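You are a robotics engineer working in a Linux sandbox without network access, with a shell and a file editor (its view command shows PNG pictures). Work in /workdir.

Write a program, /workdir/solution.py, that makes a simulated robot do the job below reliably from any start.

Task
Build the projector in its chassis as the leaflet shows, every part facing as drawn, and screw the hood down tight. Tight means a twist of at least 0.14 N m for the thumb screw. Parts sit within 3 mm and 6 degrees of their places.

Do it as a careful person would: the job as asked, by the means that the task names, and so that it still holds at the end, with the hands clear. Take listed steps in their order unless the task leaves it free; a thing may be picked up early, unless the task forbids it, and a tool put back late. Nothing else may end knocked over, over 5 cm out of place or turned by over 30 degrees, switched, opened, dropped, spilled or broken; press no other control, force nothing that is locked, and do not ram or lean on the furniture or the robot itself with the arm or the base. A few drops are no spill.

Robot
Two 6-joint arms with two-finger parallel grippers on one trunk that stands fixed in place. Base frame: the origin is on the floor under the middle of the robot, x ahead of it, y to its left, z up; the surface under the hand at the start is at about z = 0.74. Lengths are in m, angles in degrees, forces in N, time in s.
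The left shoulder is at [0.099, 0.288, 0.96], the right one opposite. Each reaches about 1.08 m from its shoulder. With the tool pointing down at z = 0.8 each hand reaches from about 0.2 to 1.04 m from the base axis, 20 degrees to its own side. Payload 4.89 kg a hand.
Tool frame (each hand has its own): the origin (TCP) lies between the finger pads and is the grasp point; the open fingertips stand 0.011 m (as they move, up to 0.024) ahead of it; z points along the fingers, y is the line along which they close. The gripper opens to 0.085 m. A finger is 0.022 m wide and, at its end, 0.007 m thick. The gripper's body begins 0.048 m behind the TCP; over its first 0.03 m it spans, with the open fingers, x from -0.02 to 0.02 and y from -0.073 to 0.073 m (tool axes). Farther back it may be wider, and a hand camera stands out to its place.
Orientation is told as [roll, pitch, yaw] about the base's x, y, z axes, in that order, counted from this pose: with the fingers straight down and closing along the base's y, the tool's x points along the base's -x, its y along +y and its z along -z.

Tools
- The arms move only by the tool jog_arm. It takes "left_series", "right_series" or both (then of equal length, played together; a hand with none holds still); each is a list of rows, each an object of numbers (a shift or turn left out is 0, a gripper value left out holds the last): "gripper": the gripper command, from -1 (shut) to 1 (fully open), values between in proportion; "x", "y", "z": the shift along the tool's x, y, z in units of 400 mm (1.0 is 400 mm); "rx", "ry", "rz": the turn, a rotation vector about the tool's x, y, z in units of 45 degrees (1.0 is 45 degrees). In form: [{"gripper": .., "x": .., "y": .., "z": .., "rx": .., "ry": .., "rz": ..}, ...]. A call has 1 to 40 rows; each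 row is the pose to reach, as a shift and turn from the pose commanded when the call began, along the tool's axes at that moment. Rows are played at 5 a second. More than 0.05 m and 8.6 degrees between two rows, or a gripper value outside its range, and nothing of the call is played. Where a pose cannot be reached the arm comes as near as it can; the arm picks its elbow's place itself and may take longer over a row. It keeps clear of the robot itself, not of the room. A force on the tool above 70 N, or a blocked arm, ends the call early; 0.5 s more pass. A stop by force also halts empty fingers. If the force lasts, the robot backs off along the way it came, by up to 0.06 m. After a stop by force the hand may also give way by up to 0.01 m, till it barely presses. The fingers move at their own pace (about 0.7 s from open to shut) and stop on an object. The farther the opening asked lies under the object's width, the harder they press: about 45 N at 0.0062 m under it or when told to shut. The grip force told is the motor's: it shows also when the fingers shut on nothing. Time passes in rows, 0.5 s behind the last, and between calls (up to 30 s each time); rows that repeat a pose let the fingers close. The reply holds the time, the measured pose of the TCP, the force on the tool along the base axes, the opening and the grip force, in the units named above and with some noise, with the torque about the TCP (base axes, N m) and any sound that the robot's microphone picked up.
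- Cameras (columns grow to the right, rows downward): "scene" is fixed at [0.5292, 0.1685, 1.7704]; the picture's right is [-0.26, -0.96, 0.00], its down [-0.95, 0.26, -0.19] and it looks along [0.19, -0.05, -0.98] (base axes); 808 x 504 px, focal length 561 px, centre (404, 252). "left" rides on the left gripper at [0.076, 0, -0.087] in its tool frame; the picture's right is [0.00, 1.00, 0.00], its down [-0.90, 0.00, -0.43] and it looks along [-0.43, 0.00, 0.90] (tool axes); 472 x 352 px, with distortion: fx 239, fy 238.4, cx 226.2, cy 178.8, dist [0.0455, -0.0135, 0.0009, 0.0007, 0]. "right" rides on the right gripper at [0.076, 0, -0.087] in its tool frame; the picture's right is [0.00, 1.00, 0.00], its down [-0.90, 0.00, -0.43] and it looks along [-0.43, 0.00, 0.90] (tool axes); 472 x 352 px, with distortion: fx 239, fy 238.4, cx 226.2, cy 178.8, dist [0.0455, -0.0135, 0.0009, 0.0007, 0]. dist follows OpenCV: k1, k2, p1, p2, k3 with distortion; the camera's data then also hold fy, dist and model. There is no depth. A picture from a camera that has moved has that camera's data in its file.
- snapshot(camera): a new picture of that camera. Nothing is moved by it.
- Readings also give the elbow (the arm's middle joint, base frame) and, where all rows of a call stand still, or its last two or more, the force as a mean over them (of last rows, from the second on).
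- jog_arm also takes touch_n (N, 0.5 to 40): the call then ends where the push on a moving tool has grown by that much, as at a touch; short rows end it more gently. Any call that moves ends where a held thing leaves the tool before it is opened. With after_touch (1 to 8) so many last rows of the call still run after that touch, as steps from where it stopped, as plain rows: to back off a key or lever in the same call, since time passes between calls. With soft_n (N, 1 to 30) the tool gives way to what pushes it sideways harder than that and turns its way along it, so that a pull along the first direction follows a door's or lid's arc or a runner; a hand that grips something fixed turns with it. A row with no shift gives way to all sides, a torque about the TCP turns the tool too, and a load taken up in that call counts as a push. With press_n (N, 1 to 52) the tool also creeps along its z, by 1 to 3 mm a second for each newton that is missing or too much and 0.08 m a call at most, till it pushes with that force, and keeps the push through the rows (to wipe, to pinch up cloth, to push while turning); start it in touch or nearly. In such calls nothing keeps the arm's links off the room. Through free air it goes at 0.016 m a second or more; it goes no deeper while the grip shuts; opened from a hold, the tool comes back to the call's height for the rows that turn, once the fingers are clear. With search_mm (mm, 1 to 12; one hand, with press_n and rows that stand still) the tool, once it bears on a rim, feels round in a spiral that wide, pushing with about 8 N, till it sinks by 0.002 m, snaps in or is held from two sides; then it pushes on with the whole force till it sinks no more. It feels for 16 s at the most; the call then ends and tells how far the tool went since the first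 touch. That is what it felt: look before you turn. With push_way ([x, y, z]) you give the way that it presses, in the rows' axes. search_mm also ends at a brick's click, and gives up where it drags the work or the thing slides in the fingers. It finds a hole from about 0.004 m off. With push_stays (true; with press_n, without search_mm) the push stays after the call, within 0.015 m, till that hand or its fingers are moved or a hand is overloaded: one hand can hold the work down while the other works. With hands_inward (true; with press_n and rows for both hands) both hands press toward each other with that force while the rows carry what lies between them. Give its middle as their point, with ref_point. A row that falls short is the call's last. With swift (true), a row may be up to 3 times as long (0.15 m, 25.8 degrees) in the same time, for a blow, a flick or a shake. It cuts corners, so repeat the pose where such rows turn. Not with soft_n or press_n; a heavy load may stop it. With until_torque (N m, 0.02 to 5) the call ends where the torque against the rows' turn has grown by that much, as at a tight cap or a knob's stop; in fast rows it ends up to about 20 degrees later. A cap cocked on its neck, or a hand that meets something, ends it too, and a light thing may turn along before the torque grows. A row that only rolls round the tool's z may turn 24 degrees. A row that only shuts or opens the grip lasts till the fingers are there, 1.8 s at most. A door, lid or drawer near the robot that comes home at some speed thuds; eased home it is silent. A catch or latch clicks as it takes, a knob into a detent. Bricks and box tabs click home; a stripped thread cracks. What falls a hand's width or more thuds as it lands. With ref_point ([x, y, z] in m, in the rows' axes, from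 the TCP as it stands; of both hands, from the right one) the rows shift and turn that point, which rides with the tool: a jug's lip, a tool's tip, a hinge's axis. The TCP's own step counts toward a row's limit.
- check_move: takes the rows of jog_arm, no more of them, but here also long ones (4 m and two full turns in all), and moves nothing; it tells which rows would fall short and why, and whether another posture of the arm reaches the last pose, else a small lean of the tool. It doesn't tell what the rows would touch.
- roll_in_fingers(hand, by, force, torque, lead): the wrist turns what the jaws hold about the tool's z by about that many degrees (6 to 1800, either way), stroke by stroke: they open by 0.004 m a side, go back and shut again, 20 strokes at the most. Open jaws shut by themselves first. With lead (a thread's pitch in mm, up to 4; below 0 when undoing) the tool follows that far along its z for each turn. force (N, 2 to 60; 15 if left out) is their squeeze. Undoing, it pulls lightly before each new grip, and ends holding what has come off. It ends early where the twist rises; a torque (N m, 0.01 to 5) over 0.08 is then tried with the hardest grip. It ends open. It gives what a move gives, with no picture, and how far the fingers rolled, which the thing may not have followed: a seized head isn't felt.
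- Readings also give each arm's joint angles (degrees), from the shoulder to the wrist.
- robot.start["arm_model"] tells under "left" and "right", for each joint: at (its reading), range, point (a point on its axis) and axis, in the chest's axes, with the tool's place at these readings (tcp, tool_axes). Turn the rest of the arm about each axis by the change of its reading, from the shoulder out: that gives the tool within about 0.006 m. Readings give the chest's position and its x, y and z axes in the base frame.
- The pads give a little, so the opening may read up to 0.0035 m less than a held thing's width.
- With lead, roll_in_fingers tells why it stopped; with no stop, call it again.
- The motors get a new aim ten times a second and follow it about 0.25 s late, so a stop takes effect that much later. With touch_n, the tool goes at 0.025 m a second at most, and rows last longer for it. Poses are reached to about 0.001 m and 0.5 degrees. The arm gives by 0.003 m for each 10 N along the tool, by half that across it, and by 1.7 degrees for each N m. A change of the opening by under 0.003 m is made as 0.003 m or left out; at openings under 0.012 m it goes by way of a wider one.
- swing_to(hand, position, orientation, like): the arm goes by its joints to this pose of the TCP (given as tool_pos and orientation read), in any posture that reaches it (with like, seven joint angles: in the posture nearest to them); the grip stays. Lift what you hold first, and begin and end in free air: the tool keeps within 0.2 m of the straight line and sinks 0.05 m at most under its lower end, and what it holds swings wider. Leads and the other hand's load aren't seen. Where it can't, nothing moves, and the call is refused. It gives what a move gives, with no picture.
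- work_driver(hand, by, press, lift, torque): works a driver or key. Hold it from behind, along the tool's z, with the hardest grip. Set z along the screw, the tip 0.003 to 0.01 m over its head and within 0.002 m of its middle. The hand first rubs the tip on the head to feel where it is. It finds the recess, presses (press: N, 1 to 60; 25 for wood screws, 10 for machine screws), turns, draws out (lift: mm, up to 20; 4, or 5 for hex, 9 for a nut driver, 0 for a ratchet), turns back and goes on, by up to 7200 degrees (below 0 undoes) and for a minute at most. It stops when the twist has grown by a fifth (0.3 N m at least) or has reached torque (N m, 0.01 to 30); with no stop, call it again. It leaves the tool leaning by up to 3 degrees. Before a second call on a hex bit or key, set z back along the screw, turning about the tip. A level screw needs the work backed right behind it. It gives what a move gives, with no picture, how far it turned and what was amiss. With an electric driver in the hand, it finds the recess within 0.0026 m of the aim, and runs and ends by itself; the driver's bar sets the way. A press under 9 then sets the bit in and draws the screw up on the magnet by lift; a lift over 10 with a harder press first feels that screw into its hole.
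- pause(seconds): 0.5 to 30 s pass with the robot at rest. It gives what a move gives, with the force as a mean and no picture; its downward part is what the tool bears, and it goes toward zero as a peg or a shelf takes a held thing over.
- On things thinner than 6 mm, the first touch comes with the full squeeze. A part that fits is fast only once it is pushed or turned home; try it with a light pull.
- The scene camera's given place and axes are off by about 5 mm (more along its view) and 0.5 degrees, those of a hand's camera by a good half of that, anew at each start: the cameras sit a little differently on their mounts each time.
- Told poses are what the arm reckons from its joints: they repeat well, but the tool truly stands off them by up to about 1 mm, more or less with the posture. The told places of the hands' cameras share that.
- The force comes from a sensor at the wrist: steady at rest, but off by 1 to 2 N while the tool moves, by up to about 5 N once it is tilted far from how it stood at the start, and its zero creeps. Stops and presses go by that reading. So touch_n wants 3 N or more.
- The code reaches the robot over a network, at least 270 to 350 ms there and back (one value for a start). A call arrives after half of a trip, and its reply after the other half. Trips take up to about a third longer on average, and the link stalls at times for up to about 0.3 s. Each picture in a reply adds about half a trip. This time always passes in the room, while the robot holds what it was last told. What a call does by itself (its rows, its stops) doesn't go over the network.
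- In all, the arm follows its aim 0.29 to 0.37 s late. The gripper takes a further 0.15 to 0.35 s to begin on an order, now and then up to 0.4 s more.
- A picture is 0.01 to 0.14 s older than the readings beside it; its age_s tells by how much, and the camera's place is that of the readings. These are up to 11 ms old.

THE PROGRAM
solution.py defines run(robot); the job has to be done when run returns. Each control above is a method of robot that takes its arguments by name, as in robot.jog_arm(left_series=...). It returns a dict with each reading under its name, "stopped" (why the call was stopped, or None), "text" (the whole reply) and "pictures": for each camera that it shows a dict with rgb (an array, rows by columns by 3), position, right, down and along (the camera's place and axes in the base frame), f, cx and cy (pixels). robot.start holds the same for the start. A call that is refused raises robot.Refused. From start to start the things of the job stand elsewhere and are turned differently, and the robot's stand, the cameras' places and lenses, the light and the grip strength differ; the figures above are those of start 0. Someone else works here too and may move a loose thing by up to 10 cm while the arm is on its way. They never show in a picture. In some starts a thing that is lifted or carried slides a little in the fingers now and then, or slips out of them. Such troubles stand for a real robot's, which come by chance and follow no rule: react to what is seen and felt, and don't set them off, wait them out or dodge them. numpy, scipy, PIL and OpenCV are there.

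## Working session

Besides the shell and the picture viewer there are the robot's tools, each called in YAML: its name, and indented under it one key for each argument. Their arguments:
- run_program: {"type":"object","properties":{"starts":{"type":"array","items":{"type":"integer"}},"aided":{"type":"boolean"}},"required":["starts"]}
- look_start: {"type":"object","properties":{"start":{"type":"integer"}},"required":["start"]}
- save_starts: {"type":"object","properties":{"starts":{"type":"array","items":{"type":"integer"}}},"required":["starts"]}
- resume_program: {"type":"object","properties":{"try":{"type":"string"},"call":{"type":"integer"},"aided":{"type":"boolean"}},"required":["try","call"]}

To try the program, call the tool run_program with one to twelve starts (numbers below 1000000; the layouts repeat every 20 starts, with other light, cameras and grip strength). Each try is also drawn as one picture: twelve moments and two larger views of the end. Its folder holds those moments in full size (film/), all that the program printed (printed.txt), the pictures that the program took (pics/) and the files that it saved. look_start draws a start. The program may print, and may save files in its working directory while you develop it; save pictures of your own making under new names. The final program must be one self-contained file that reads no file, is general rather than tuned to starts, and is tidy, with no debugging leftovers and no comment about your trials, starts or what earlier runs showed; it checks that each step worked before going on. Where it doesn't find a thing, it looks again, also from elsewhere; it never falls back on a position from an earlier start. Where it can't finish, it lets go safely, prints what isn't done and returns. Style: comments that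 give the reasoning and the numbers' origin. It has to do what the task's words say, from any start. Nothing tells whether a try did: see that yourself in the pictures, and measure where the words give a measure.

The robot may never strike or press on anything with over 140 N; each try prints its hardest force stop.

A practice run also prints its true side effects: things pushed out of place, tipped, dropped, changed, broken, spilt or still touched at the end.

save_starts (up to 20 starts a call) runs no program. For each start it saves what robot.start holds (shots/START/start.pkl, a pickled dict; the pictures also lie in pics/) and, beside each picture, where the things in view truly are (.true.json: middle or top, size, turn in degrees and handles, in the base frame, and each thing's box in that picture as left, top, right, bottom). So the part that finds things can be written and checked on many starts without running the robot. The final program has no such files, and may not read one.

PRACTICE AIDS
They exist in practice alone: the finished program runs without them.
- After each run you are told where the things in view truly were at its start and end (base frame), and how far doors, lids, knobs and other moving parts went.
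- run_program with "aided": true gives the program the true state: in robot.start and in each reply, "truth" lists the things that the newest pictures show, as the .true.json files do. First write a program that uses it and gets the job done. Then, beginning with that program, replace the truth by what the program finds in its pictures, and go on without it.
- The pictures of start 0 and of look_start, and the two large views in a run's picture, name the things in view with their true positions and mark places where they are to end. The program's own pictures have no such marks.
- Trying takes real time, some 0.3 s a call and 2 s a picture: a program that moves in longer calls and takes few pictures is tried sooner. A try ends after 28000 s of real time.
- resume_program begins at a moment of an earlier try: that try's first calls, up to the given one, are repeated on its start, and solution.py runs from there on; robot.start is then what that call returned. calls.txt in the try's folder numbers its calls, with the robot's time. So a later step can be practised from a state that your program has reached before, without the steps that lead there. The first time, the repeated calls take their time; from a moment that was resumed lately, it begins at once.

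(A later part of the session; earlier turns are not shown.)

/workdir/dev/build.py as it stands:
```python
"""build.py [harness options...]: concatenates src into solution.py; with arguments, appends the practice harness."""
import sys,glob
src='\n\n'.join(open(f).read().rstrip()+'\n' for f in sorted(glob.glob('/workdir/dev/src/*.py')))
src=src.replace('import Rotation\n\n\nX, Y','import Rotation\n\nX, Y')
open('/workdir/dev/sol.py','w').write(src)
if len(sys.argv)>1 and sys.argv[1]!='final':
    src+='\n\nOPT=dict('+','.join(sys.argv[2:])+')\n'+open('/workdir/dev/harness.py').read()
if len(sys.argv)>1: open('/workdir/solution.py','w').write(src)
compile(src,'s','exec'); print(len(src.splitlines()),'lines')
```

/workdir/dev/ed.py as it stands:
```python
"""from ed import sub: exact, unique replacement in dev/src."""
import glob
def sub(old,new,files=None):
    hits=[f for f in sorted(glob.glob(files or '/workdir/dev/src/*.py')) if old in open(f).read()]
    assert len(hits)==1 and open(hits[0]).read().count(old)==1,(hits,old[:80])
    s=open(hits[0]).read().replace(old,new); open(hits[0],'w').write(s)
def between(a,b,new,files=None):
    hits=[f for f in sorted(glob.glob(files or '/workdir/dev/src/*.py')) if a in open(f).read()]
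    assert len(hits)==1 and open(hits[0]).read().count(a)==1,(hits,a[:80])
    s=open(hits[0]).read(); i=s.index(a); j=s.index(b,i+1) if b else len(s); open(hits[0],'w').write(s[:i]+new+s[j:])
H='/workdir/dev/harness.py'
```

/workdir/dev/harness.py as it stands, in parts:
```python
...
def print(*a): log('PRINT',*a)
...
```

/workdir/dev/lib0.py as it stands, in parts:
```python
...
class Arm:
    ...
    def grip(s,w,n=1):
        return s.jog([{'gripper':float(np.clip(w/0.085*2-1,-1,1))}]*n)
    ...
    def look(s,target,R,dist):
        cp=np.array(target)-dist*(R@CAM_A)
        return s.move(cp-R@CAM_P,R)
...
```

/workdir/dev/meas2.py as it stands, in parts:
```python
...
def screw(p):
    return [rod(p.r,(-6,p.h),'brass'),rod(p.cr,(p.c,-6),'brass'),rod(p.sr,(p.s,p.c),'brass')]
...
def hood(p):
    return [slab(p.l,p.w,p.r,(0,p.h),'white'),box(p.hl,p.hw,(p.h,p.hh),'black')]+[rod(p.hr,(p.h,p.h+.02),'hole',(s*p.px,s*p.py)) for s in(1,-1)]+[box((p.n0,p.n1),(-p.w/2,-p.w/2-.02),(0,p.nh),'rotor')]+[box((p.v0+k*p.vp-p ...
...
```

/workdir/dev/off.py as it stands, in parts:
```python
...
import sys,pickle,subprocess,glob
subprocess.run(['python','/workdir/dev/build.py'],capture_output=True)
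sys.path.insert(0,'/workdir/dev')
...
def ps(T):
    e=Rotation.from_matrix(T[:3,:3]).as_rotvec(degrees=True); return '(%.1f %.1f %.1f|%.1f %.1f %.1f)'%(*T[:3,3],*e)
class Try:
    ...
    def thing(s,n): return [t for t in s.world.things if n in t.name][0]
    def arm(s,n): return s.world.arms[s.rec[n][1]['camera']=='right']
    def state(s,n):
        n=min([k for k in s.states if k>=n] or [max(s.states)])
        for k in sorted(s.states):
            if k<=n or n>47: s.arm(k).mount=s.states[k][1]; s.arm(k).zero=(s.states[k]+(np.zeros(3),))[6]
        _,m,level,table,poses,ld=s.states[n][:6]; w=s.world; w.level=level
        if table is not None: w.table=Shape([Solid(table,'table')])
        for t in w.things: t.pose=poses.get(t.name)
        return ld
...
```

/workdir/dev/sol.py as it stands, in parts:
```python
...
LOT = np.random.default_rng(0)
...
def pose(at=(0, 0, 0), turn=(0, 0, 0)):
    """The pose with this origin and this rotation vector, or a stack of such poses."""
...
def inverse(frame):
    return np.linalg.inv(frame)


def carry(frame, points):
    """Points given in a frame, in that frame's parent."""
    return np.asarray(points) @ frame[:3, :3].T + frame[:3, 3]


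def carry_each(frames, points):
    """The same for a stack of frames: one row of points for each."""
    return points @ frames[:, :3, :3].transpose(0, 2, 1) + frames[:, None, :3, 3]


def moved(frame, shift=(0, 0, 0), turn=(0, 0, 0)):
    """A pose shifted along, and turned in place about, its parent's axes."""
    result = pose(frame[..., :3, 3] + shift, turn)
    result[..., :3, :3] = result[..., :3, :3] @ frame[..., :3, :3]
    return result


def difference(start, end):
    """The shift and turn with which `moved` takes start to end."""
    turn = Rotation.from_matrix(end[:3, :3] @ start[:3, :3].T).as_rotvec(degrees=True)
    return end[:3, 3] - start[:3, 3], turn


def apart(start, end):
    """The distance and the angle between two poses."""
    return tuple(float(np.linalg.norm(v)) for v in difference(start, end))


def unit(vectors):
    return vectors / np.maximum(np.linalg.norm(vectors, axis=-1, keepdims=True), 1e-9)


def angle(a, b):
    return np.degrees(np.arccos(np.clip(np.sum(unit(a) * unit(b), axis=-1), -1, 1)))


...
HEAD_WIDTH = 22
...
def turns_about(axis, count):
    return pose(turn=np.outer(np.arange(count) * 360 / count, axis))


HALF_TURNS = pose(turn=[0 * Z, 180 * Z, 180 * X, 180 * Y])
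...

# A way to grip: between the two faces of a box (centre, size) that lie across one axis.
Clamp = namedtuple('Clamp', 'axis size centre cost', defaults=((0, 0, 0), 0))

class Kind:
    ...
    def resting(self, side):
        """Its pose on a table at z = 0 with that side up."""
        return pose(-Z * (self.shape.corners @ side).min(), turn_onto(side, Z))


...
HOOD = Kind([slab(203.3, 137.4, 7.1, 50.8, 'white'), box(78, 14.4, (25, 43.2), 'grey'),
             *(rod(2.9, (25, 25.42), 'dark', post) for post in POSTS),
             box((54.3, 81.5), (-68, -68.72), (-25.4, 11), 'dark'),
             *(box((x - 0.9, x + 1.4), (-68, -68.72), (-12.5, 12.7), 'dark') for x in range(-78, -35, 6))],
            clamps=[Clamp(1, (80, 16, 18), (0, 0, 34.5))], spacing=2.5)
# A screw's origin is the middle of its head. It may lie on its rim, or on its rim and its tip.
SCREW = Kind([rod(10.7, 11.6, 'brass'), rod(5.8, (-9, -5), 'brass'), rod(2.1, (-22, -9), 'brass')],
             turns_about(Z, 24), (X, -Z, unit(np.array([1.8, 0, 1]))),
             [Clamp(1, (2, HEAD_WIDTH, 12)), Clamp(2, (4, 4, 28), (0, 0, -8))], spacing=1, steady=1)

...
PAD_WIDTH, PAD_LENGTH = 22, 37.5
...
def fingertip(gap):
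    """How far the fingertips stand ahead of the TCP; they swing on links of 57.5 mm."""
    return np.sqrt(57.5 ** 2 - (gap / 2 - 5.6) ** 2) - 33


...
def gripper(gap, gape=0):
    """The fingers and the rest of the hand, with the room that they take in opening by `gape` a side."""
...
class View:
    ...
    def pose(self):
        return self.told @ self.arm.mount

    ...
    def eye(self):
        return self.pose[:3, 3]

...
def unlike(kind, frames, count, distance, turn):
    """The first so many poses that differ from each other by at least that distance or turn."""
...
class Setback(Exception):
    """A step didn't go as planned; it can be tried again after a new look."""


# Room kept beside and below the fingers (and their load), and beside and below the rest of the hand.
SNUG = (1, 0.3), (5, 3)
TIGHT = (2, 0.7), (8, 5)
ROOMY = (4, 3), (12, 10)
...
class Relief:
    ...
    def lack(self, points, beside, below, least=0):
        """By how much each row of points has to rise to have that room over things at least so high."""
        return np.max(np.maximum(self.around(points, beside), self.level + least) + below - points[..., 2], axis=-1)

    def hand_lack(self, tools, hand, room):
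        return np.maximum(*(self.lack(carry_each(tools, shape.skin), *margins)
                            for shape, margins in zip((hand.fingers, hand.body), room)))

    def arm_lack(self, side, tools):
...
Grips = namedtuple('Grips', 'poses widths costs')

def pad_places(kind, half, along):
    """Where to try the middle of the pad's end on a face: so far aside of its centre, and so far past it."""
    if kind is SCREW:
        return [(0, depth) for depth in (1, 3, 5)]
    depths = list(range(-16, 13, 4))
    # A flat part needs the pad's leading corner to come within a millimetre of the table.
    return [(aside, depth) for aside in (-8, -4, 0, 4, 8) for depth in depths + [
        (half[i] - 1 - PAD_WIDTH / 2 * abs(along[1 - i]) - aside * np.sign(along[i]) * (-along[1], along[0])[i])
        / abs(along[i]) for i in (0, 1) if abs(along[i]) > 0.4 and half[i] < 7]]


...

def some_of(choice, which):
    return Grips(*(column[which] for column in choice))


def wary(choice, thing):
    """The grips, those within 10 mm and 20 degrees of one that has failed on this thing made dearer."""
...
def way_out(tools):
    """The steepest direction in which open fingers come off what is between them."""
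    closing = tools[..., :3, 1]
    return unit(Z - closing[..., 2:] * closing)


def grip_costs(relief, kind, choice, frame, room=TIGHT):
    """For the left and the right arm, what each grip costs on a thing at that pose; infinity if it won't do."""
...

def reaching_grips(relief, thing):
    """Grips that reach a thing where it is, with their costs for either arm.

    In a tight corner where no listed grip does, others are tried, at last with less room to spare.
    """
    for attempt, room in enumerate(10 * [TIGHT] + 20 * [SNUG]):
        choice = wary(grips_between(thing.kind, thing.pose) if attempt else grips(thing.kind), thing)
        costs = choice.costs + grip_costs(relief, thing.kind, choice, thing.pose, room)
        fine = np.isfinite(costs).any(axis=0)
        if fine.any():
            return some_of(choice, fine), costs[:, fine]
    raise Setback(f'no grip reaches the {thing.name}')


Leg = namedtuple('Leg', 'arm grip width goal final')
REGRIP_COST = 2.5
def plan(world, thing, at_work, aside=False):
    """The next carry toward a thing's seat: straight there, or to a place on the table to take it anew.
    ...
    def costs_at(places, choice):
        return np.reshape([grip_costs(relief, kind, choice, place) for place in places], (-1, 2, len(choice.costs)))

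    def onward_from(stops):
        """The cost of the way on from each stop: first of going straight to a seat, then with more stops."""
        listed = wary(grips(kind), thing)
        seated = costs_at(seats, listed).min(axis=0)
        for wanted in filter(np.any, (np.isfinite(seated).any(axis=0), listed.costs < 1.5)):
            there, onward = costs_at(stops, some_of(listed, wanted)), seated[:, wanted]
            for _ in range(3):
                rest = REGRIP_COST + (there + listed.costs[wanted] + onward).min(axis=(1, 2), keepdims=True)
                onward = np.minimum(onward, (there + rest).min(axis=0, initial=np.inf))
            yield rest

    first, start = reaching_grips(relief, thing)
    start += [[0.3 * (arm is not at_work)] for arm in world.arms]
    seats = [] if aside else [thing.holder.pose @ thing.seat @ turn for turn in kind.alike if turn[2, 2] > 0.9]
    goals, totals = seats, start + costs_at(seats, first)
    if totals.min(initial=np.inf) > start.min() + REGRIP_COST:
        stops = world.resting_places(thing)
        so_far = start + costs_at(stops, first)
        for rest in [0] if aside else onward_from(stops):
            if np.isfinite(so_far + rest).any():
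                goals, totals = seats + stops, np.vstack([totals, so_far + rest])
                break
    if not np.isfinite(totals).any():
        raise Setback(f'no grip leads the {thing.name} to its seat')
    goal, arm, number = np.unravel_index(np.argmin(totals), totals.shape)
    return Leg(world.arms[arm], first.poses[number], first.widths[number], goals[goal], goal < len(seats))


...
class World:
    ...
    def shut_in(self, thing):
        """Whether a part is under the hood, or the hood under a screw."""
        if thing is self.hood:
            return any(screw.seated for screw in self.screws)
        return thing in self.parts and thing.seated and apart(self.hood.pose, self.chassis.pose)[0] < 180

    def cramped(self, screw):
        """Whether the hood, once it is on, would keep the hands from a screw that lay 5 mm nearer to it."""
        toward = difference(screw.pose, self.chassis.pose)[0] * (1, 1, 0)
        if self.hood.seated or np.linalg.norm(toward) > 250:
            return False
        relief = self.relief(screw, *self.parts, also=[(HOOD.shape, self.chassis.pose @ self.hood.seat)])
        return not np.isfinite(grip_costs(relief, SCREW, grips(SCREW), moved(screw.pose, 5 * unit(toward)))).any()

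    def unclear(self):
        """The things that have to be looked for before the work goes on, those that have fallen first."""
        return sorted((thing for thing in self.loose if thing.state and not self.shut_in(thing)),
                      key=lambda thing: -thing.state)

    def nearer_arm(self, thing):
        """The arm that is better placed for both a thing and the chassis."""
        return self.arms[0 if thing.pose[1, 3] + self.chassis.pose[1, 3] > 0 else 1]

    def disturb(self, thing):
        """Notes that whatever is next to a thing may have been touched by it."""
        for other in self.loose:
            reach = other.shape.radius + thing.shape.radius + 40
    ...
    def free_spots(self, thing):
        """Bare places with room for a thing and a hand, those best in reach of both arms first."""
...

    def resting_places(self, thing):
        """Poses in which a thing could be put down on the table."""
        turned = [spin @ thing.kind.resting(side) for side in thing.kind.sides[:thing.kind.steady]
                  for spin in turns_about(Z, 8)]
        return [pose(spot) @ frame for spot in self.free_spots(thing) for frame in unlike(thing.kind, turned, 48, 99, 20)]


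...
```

```bash
cd /workdir/dev; cat > /tmp/e.py <<'EOF'
import sys; sys.path.insert(0,'/workdir/dev')
from ed import *
sub('''# A way to grip: between the two faces of a box (centre, size) that lie across one axis.
Clamp = namedtuple('Clamp', 'axis size centre cost', defaults=((0, 0, 0), 0))''','''# A way to grip: between the two faces of a box (centre, size) that lie across one axis,
# of which the pads have to cover at least so many square millimetres.
Clamp = namedtuple('Clamp', 'axis size centre cost cover', defaults=((0, 0, 0), 0, 8))''')
sub('''# A screw's origin is the middle of its head. It may lie on its rim, or on its rim and its tip.
''','''# A screw's origin is the middle of its head. It may rest on its rim, on its head, or on rim and tip.
# It is held by its rim, or end to end; then it springs away unless the pads cover all round its axis.
''')
sub('''             [Clamp(1, (2, HEAD_WIDTH, 12)), Clamp(2, (4, 4, 28), (0, 0, -8))], spacing=1, steady=1)''','''             [Clamp(1, (6, HEAD_WIDTH, 12), cover=16), Clamp(2, (6, 6, 28), (0, 0, -8), 0.5, 36)],
             spacing=1, steady=1)''')
sub('''        return np.maximum(*(self.lack(carry_each(tools, shape.skin), *margins)
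                            for shape, margins in zip((hand.fingers, hand.body), room)))
''','''        return np.concatenate([np.maximum(self.lack(carry_each(some, hand.fingers.skin), *room[0]),
                                          self.lack(carry_each(some, hand.body.skin), *room[1]))
                               for some in np.array_split(tools, len(tools) // 500 + 1)])
''')
between('''def pad_places(kind, half, along):''','''def some_of(''','''def listed_places(kind, cells):
    """Places for a pad on a face: its heading, and how far its end's middle lies aside of the centre and past it."""
    thin = np.argmin(cells.max(axis=0))
    half = cells[:, thin].max() + 0.5
    for heading in np.radians(np.arange(0, 360, 15)):
        if kind is SCREW:
            yield from ((heading, 0, depth) for depth in (1, 3, 5))
            continue
        along, across = headed(heading)[:, thin]
        for aside in (-8, -4, 0, 4, 8):
            yield from ((heading, aside, depth) for depth in range(-16, 13, 4))
            if half < 7 and abs(along) > 0.4:
                # A flat part needs the pad's leading corner to come within a millimetre of the table.
                corner = PAD_WIDTH / 2 * abs(across) + aside * across * np.sign(along)
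                yield heading, aside, (half - 1 - corner) / abs(along)


def random_places(kind, cells):
    """Many more such places, each of which has some cell of the face near the pad's end."""
    for cell in LOT.choice(cells, 1500 if kind is SCREW else 5000):
        heading = LOT.uniform(0, 2 * np.pi)
        depth, aside = headed(heading) @ cell + LOT.uniform((0.5, -8), (6, 8))
        yield heading, aside, depth


def headed(heading):
    return np.array([[np.cos(heading), np.sin(heading)], [-np.sin(heading), np.cos(heading)]])


@lru_cache(None)
def grips(kind, places=listed_places):
    """The ways to hold a thing: tool poses in its frame, each with its width and with a cost for its flaws."""
    found = []
    for clamp in kind.clamps:
        normal, *face = np.roll(np.eye(3), -clamp.axis, axis=0)
        width, half = clamp.size[clamp.axis], np.array(face) @ clamp.size / 2
        cells = np.stack(np.meshgrid(*(np.arange(0.5 - h, h) for h in half)), axis=-1).reshape(-1, 2)
        for heading, aside, depth in places(kind, cells):
            along, across = headed(heading)
            behind = depth - cells @ along
            patch = cells[(behind > 0) & (behind < PAD_LENGTH) & (np.abs(cells @ across - aside) < PAD_WIDTH / 2)]
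            # The palm begins a little over 48 behind the fingertips.
            if len(patch) < clamp.cover or behind.max() > 48:
                continue
            # The pads resist a twist by the spread of their patch; the weight pulls at its distance.
            middle = patch.mean(axis=0)
            cost = (clamp.cost + 1.5 / min(np.linalg.norm(patch - middle, axis=1).mean(), 6)
                    + 0.02 * np.linalg.norm(middle) + 0.03 * abs(aside))
            tool = pose(clamp.centre + (aside * across + (depth - fingertip(width)) * along) @ face)
            tool[:3, :3] = np.c_[across @ face, normal, along @ face]
            tools = tool @ HALF_TURNS[:2]
            if width == HEAD_WIDTH:
                # The head is round, so any of its diameters will do.
                tools = kind.alike @ pose(turn=LOT.uniform(0, 15) * (places is random_places) * Z) @ tool
            found += [(tool, width, cost) for tool in tools]
    if kind is HOOD:
        # The hood itself is in the way of all but steep grips that end above the foot of its handle.
        found = [grip for grip in found if grip[0][2, 2] < -0.8
                 and carry(grip[0], gripper(grip[1]).fingers.corners)[:, 2].min() > 28]
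    return Grips(*map(np.array, zip(*found)))


''')
sub('''                tools = kind.alike @ pose(turn=LOT.uniform(0, 15) * (places is random_places) * Z) @ tool
''','''                tools = np.vstack(kind.alike[:, None] @ pose(turn=LOT.uniform(0, 15) * (places is random_places) * Z) @ tools)[:24]
''')
sub('''                tools = np.vstack(kind.alike[:, None] @ pose(turn=LOT.uniform(0, 15) * (places is random_places) * Z) @ tools)[:24]
''','''                between = LOT.uniform(0, 15) if places is random_places else 0
                tools = np.vstack(kind.alike[:12, None] @ pose(turn=between * Z) @ tools)
''')
between('''def reaching_grips(relief, thing):''','''Leg = namedtuple''','''def reaching_grips(relief, thing):
    """Grips that reach a thing where it is, with their costs for either arm.

    In a tight corner where no listed grip does, others are tried, at last with less room to spare.
    """
    for places, room in ((listed_places, TIGHT), (random_places, TIGHT), (random_places, SNUG)):
        choice = wary(grips(thing.kind, places), thing)
        costs = choice.costs + grip_costs(relief, thing.kind, choice, thing.pose, room)
        fine = np.isfinite(costs).any(axis=0)
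        if fine.any():
            return some_of(choice, fine), costs[:, fine]
    raise Cornered(f'no grip reaches the {thing.name}')


''')
sub('''    """A step didn't go as planned; it can be tried again after a new look."""
''','''    """A step didn't go as planned; it can be tried again after a new look."""


class Cornered(Setback):
    """The fingers can't get at a thing."""
''')
between('''        stops = world.resting_places(thing)
        so_far''','''    if not np.isfinite(totals).any():''','''        for stops, rest in detours():
            by_stops = start + costs_at(stops, first) + rest
            if np.isfinite(by_stops).any():
                goals, totals = seats + stops, np.vstack([totals, by_stops])
                break
''')
between('''    def onward_from(stops):''','''    first, start = reaching''','''    def detours():
        """Places to stop at, with the cost of the way on: straight to a seat, by more stops, or unknown."""
        stops, listed = world.resting_places(thing), wary(grips(kind), thing)
        seated = costs_at(seats, listed).min(axis=0, initial=np.inf)
        fitting = np.isfinite(seated).any(axis=0)
        for wanted in (fitting, fitting | (listed.costs < 1.5)) if fitting.any() else ():
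            there, onward = costs_at(stops, some_of(listed, wanted)), seated[:, wanted]
            for _ in range(3):
                rest = REGRIP_COST + (there + listed.costs[wanted] + onward).min(axis=(1, 2), keepdims=True)
                onward = np.minimum(onward, (there + rest).min(axis=0, initial=np.inf))
            yield stops, rest
        if aside or fitting.any():
            yield stops, 5 * REGRIP_COST
            yield world.resting_places(thing, as_it_is=True), 5 * REGRIP_COST

''')
between('''    def resting_places(self, thing):''',None,'''    def resting_places(self, thing, as_it_is=False):
        """Poses in which to put a thing down on the table: steady ones, or with the side up that is up now."""
        kind = thing.kind
        turned = [spin @ kind.resting(side) for side in ([thing.pose[2, :3]] if as_it_is else kind.sides[:kind.steady])
                  for spin in turns_about(Z, 8)]
        return [pose(spot) @ frame for spot in self.free_spots(thing) for frame in unlike(kind, turned, 48, 99, 20)]
''')
between('''    def cramped(self, screw):''','''    def unclear(self):''','''    def cramped(self, screw):
        """Whether the hood, once it is on, would keep the hands from a screw that lay 5 mm nearer to it."""
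        toward = difference(screw.pose, self.chassis.pose)[0] * (1, 1, 0)
        if self.hood.seated or np.linalg.norm(toward) > 250:
            return False
        relief = self.relief(*self.loose, also=[(HOOD.shape, self.chassis.pose @ self.hood.seat)])
        return not in_reach(relief, SCREW, moved(screw.pose, 5 * unit(toward)))

    def in_the_way(self, thing):
        """The fewest loose things that have to go for the fingers to get at this one, the highest first."""
        near = sorted((other for other in self.loose if other is not thing and not self.shut_in(other)
                       or other is self.hood), key=lambda other: apart(other.pose, thing.pose)[0] - other.shape.radius)
        for count in (1, 2, 3):
            for some in itertools.combinations(near[:4], count):
                if in_reach(self.relief(thing, *some), thing.kind, thing.pose):
                    some = {*some, *(screw for screw in self.screws if screw.seated and self.hood in some)}
                    return sorted(some, key=lambda other: -other.pose[2, 3])
        return []

''')
sub('''        near = sorted((other for other in self.loose if other is not thing and not self.shut_in(other)
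                       or other is self.hood), key=lambda other: apart(other.pose, thing.pose)[0] - other.shape.radius)
''','''        near = sorted((other for other in self.loose if other is not thing),
                      key=lambda other: apart(other.pose, thing.pose)[0] - other.shape.radius)
''')
sub('''def reaching_grips(relief, thing):''','''def in_reach(relief, kind, frame):
    return np.isfinite(grip_costs(relief, kind, grips(kind), frame)).any()


def reaching_grips(relief, thing):''')
EOF
python /tmp/e.py; cat > g3.py <<'EOF'
from off import *
import time
for a in sys.argv[1:]:
    run,n,name,*aside=a.split(',')
    t=Try(run); t.state(int(n)); w=t.world; th=t.thing(name); T=th.pose; print(a,ps(T))
    for k in range(2):
        th.pose=moved(T,k*LOT.normal(0,.5,3),k*LOT.normal(0,1,3)); t0=time.time()
        try:
            l=plan(w,th,w.arms[1],bool(aside)); G=th.pose@l.grip; print('  ',l.arm.name,l.width,l.final,'lean %.0f>%.0f slant %.0f'%(angle(G[:3,2],-Z),angle((l.goal@l.grip)[:3,2],-Z),angle(way_out(G),Z)),'centre in pad',(inverse(l.grip)[:3,3]-fingertip(l.width)*Z).round(1),'lack',w.relief(th).hand_lack(G[None],gripper(l.width,3),TIGHT),'up',l.goal[2,:3].round(1),'%.0fs'%(time.time()-t0))
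        except Setback as e: print('  ',e,[x.name for x in w.in_the_way(th)])
EOF
python g3.py 016:34,59,first\ th,a 016:32,59,second\ th,a 014:11,59,second\ th,a 016:34,78,first\ th,a 016:34,78,first\ th 016:26,246,second\ fr 016:28,141,first\ fr 016:39,163,second\ fr 016:32,118,second\ th,a
```

```text
016:34,59,first th,a (933.2 -116.3 751.8|78.7 -62.7 78.7)
   right 22 False lean 6>6 slant 5 centre in pad [ 3.5  0.  -1.3] lack [-0.35] up [1. 0. 0.] 1s
   right 22 False lean 5>7 slant 5 centre in pad [-3.3 -0.  -1.4] lack [-1.3] up [1. 0. 0.] 0s
016:32,59,second th,a (925.6 -108.8 751.7|40.5 -83.2 40.5)
   right 22 False lean 22>22 slant 12 centre in pad [ 6.8  0.  -0.6] lack [14.33] up [1. 0. 0.] 0s
   right 22 False lean 5>6 slant 3 centre in pad [ 9.5  0.  -2.8] lack [4.02] up [1. 0. 0.] 0s
014:11,59,second th,a (935.2 -199.4 751.8|-84.5 -58.0 -84.5)
   right 28 False lean 0>0 slant 0 centre in pad [-0.  8. -3.] lack [-1.31] up [1. 0. 0.] 0s
   right 28 False lean 1>0 slant 1 centre in pad [-0.  8. -3.] lack [-2.68] up [1. 0. 0.] 0s
016:34,78,first th,a (940.9 -48.2 747.3|113.6 -139.6 0.0)
   right 22 False lean 15>15 slant 0 centre in pad [ 0. -0. -1.] lack [-2.36] up [ 0.  0. -1.] 0s
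   right 22 False lean 14>14 slant 0 centre in pad [ 0. -0. -1.] lack [-0.92] up [ 0.  0. -1.] 0s
016:34,78,first th (940.9 -48.2 747.3|113.6 -139.6 0.0)
   right 22 False lean 15>15 slant 0 centre in pad [ 0. -0. -1.] lack [-2.36] up [ 0.  0. -1.] 1s
   right 22 False lean 17>17 slant 0 centre in pad [ 0. -0. -1.] lack [-2.22] up [ 0. -0. -1.] 1s
016:26,246,second fr (472.9 60.5 758.6|-125.6 79.5 51.2)
   right 52 False lean 1>1 slant 0 centre in pad [-0.  0. -4.] lack [-6.21] up [-0.7  0.  -0.7] 2s
   right 52 False lean 1>1 slant 1 centre in pad [-0.  0. -4.] lack [-7.21] up [-0.7  0.  -0.7] 2s
016:28,141,first fr (814.2 -133.9 764.4|64.1 -81.2 92.3)
   no grip reaches the first fresnel lens ['funnel']
   no grip reaches the first fresnel lens ['funnel']
016:39,163,second fr (812.9 -48.5 764.0|-57.5 -85.5 -85.2)
   no grip reaches the second fresnel lens ['first fresnel lens']
   no grip reaches the second fresnel lens ['first fresnel lens']
016:32,118,second th,a (814.9 -247.1 753.0|-17.5 -59.2 -29.7)
   no grip reaches the second thumb screw ['hood']
   no grip reaches the second thumb screw ['hood']
```

```bash
cd /workdir/dev; wc -l src/*.py; cat src/70_builder.py
```

```text
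   21 src/00_head.py
  220 src/10_geometry.py
  273 src/20_things.py
  348 src/30_vision.py
  326 src/40_space.py
  202 src/50_arm.py
  260 src/60_scout.py
  233 src/70_builder.py
 1883 total
# ---------------------------------------------------------------------------
# Building
# ---------------------------------------------------------------------------

TORQUE = 0.2        # N m; the task's 0.14 and a good margin for the wrist sensor's error
NEARLY_DOWN = 2.5   # what stands on the mouth of its guides is at least twice as high over its seat
MOST_STEPS, MOST_SETBACKS = 150, 20     # a job without any trouble takes under 30 steps


class Builder:
    def __init__(self, robot):
        self.world = World(robot)
        self.scout = Scout(self.world)
        self.leg = None     # the carry under way,
        self.origin = None  # and the pose from which it began
        self.tight = []

    def gape(self, thing, tool, width):
        """How far the fingers can stand off a thing in this place."""
        relief = self.world.relief(thing)
        return next((gape for gape in (8, 5) if relief.hand_lack(tool[None], gripper(width, gape), TIGHT) <= 0), GAPE)

    def take(self, thing, leg):
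        """Grips a thing and draws it out of its place."""
        arm, scout = leg.arm, self.scout

        def approach(back):
            tool = thing.pose @ leg.grip
            return moved(tool, back * way_out(tool))

        gape = self.gape(thing, approach(0), leg.width)
        scout.travel(arm, scout.raised(arm, approach(35)))
        arm.open_to(leg.width + 2 * gape)
        # A last look from right above shows whether it is still there.
        if not scout.refit(thing, [scout.view()]) or thing.state:
            raise Setback(f'the {thing.name} is not where it was')
        if arm.feel(approach(35), 5) > 4 or arm.feel(approach(0), 4) > 3:
            arm.follow([approach(35)], 8)
            raise Setback(f'the fingers meet something on their way to the {thing.name}')
        arm.open_to(leg.width - SQUEEZE)
        if abs(arm.gap - leg.width) > 2:
            arm.let_go(max(gape + (leg.width - arm.gap) / 2, 2))
            raise Setback(f'the fingers have not closed on the {thing.name} as they should')
        # The pads centre and square the thing; along them it stays as the hand has really come to stand.
        shift, turn = difference(pose(), inverse(arm.pose) @ approach(0))
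        arm.load, arm.width = thing, arm.gap
        arm.hold = pose(shift * (1, 0, 1), turn * (0, 1, 0)) @ inverse(leg.grip)
        self.leg, self.origin = leg, thing.pose
        arm.follow([moved(arm.pose, 35 * way_out(arm.pose))], 8)

    def check_hold(self, arm, view):
        """Corrects the load's pose in the fingers by a picture."""
        thing = arm.load
        others = self.world.bodies(thing)

        def fitted(drop, doubt, reaches):
            frame = fit(thing.shape, moved(thing.pose, -drop * Z), [view], others, doubt, reaches)
            return Sighting(thing.shape, frame, [view], others)

        # One picture tells little about the distance, so the grip is trusted unless the load has plainly slid.
        kept = fitted(0, (0.3,) * 6, FROM_NEAR)
        slid = max(fitted(drop, (1, 1, 4, 3, 3, 3), FROM_AFAR) for drop in (0, 5, 10, 15))
        plainly = slid.score > kept.score + 0.1 * abs(slid.score) and max(apart(slid.pose, kept.pose)) > 2
        thing.pose = slid.pose if plainly else kept.pose
        arm.hold = inverse(arm.pose) @ thing.pose

    def put(self, thing, leg):
        """Carries the load to the leg's goal, lowers it till it stands, and lets go."""
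        arm, scout, goal = leg.arm, self.scout, leg.goal

        def stuck():
            return thing.pose[2, 3] > goal[2, 3] + NEARLY_DOWN

        scout.travel(arm, scout.raised(arm, goal @ inverse(arm.hold)))
        # Load and seat show in one picture, so the camera's errors cancel.
        view = scout.view()
        self.check_hold(arm, view)
        if leg.final and thing.kind is not HOOD:
            seat = inverse(thing.holder.pose) @ goal
            scout.refit(thing.holder, [view])
            goal = thing.holder.pose @ seat
        tool = goal @ inverse(arm.hold)
        mouth = moved(tool, self.world.relief().lack(carry(goal, thing.shape.skin), 2, 4) * Z)
        if arm.feel(mouth, 5) < 4:
            arm.settle(mouth)
            # A touch on a chamfer stops the hand as well; a slightly firmer push slides off it.
            for force in (6, 9, 12):
                if stuck():
                    arm.feel(moved(tool, -3 * Z), 1.5, force)
        if stuck():
            self.check_hold(arm, scout.view())
        if stuck() and leg.final:
            arm.wriggle_down(8, 3)
        if stuck():
            raise Setback(f'the {thing.name} does not go down')
        arm.let_go(self.gape(thing, arm.pose, leg.width))

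    def put_back(self, thing):
        """Gets rid of a load that won't go where it should: back where it was, or onto the bare table."""
        world, leg = self.world, self.leg
        place, self.origin = self.origin, None
        if place is None or apart(place, world.chassis.pose)[0] < 130:
            places = world.resting_places(thing)
            held = Grips(leg.grip[None], np.array([leg.width]), np.zeros(1))
            costs = [grip_costs(world.relief(), thing.kind, held, place)[world.arms.index(leg.arm), 0]
                     + LOT.uniform(0, 0.2) for place in places]
            if not np.isfinite(costs).any():
                raise Setback(f'there is no place to put the {thing.name} down')
            place = places[np.argmin(costs)]
        self.put(thing, leg._replace(goal=place, final=False))

    def advance(self, thing, aside=False):
        """Looks where a thing is and, unless that is its seat, carries it one leg of the way there."""
        world, scout = self.world, self.scout
        if apart(scout.arm.pose, thing.pose)[0] > 120:
            scout.arm = world.nearer_arm(thing)
        scout.locate(thing)
        if thing.seated:
            return
        leg = plan(world, thing, scout.arm, aside)
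        # Each arm errs in its own way, so the one that carries looks for itself. The
        # hood hides its seat while it is carried, so that is looked at beforehand.
        if leg.arm is not scout.arm or thing is world.hood:
            scout.arm = leg.arm
            if thing is world.hood:
                scout.refit(world.chassis, scout.look_round(world.chassis, 2))
                if world.unclear():
                    return
            scout.locate(thing)
            leg = plan(world, thing, scout.arm, aside)
        try:
            self.take(thing, leg)
            self.put(thing, leg)
        except Setback:
            world.disturb(thing)
            if thing.state != ASTRAY:
                thing.mishaps.append(leg.grip)
            raise

    def turning_pose(self, screw):
        """The arm and the tool pose to turn a screw with: upright, or leaning as little as the reach needs."""
        head = np.r_[(screw.holder.pose @ screw.seat)[:2, 3], screw.pose[2, 3]]
        relief = self.world.relief(screw)
        arms = sorted(self.world.arms, key=lambda arm: arm is not self.scout.arm)
        for lean, arm in itertools.product(range(9), arms):
            outward = unit((head - shoulder_of(arm.side)) * (1, 1, 0))
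            along = unit(np.tan(np.radians(lean)) * outward - Z)
            # The pads end 4 past the middle of the head, and so keep off the hood when it is down.
            tools = np.array([aimed(head + (4 - fingertip(HEAD_WIDTH)) * along, along, spin)
                              for spin in range(0, 360, 10)])
            # With the last joint in its middle there is room for strokes either way.
            tool = tools[np.argmin(np.abs(posture(arm.side, tools).roll))]
            if (posture(arm.side, self.scout.raised(arm, tool)[None]).stretch < FULL_STRETCH - 8
                    and relief.hand_lack(tools, gripper(HEAD_WIDTH, 4), TIGHT).max() <= 0):
                return arm, tool
        raise Setback(f'no hand can turn the {screw.name}')

    def tighten(self, screw):
        """Turns a screw that stands in its post till it takes the torque, and sees that its head is down."""
        scout = self.scout
        scout.arm = self.turning_pose(screw)[0]
        scout.locate(screw)
        if not screw.seated:
            return
        arm, tool = self.turning_pose(screw)
        scout.travel(arm, scout.raised(arm, tool))
        arm.open_to(HEAD_WIDTH + 14)
        if arm.feel(tool, 4) > 3:
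            raise Setback(f'the fingers meet something on their way to the {screw.name}')
        # Each call makes about two turns; the thread has six and a quarter.
        for _ in range(6):
            arm.settle(tool)
            stop = arm.call(arm.robot.roll_in_fingers, hand=arm.name, by=800, lead=PITCH, torque=TORQUE)['stopped']
            if stop:
                break
            tool = moved(tool, (arm.pose[2, 3] - tool[2, 3]) * Z)
        arm.let_go(GAPE)
        scout.locate(screw)
        height = carry(inverse(screw.holder.pose), screw.pose[:3, 3])[2] - SCREW_HOME
        if 'torque asked' not in (stop or '') or not screw.seated or height > 1.5:
            raise Setback(f'the {screw.name} has not come tight ({stop})')
        self.tight.append(screw)

    def unfinished(self):
        """The job's steps that are left, in their order, each as words, a method and the thing that it takes."""
        world = self.world
        return ([('fit', self.advance, thing) for thing in world.loose if not thing.seated]
                + [('tighten', self.tighten, screw) for screw in world.screws if screw not in self.tight])

    def errands(self):
        """What has to be seen to before the job goes on, in the same form."""
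        world = self.world
        return ([('put down', self.put_back, arm.load) for arm in world.arms if arm.load]
                + [('look for', self.scout.locate, thing) for thing in world.unclear()]
                + [('move aside', partial(self.advance, aside=True), screw)
                   for screw in world.screws if world.cramped(screw)])

    def build(self):
        self.scout.take_stock()
        setbacks = 0
        for _ in range(MOST_STEPS):
            steps = self.errands() + self.unfinished()
            if not steps or setbacks == MOST_SETBACKS:
                break
            words, step, thing = steps[0]
            try:
                step(thing)
            except Setback as setback:
                print(f'Setback in trying to {words} the {thing.name}: {setback}.')
                setbacks += 1

    def stand_clear(self):
        """Lowers any load till it rests, lets go of it, and takes the hands away."""
        for arm in self.world.arms:
            with suppress(Setback):
                if arm.load:
                    drop = self.world.relief().lack(carry(arm.load.pose, arm.load.shape.skin), 0, -3)
                    arm.feel(moved(arm.pose, min(drop, 0) * Z), 3)
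                    arm.let_go(GAPE)
            with suppress(Setback):
                self.scout.park(arm)


def run(robot):
    builder = Builder(robot)
    try:
        builder.build()
    except Setback as setback:
        print(f'Giving up: {setback}.')
    finally:
        builder.stand_clear()
    left = [f'{words} the {thing.name}' for words, _, thing in builder.unfinished()]
    print(f'Not done: {", ".join(left)}.' if left else 'The projector is built and its hood is screwed down tight.')
```

```bash
cd /workdir/dev; cat ed.py; cat build.py
```

```text
"""from ed import sub: exact, unique replacement in dev/src."""
import glob
def sub(old,new,files=None):
    hits=[f for f in sorted(glob.glob(files or '/workdir/dev/src/*.py')) if old in open(f).read()]
    assert len(hits)==1 and open(hits[0]).read().count(old)==1,(hits,old[:80])
    s=open(hits[0]).read().replace(old,new); open(hits[0],'w').write(s)
def between(a,b,new,files=None):
    hits=[f for f in sorted(glob.glob(files or '/workdir/dev/src/*.py')) if a in open(f).read()]
    assert len(hits)==1 and open(hits[0]).read().count(a)==1,(hits,a[:80])
    s=open(hits[0]).read(); i=s.index(a); j=s.index(b,i+1) if b else len(s); open(hits[0],'w').write(s[:i]+new+s[j:])
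H='/workdir/dev/harness.py'
"""build.py [harness options...]: concatenates src into solution.py; with arguments, appends the practice harness."""
import sys,glob
src='\n\n'.join(open(f).read().rstrip()+'\n' for f in sorted(glob.glob('/workdir/dev/src/*.py')))
src=src.replace('import Rotation\n\n\nX, Y','import Rotation\n\nX, Y')
open('/workdir/dev/sol.py','w').write(src)
if len(sys.argv)>1 and sys.argv[1]!='final':
    src+='\n\nOPT=dict('+','.join(sys.argv[2:])+')\n'+open('/workdir/dev/harness.py').read()
if len(sys.argv)>1: open('/workdir/solution.py','w').write(src)
compile(src,'s','exec'); print(len(src.splitlines()),'lines')
```

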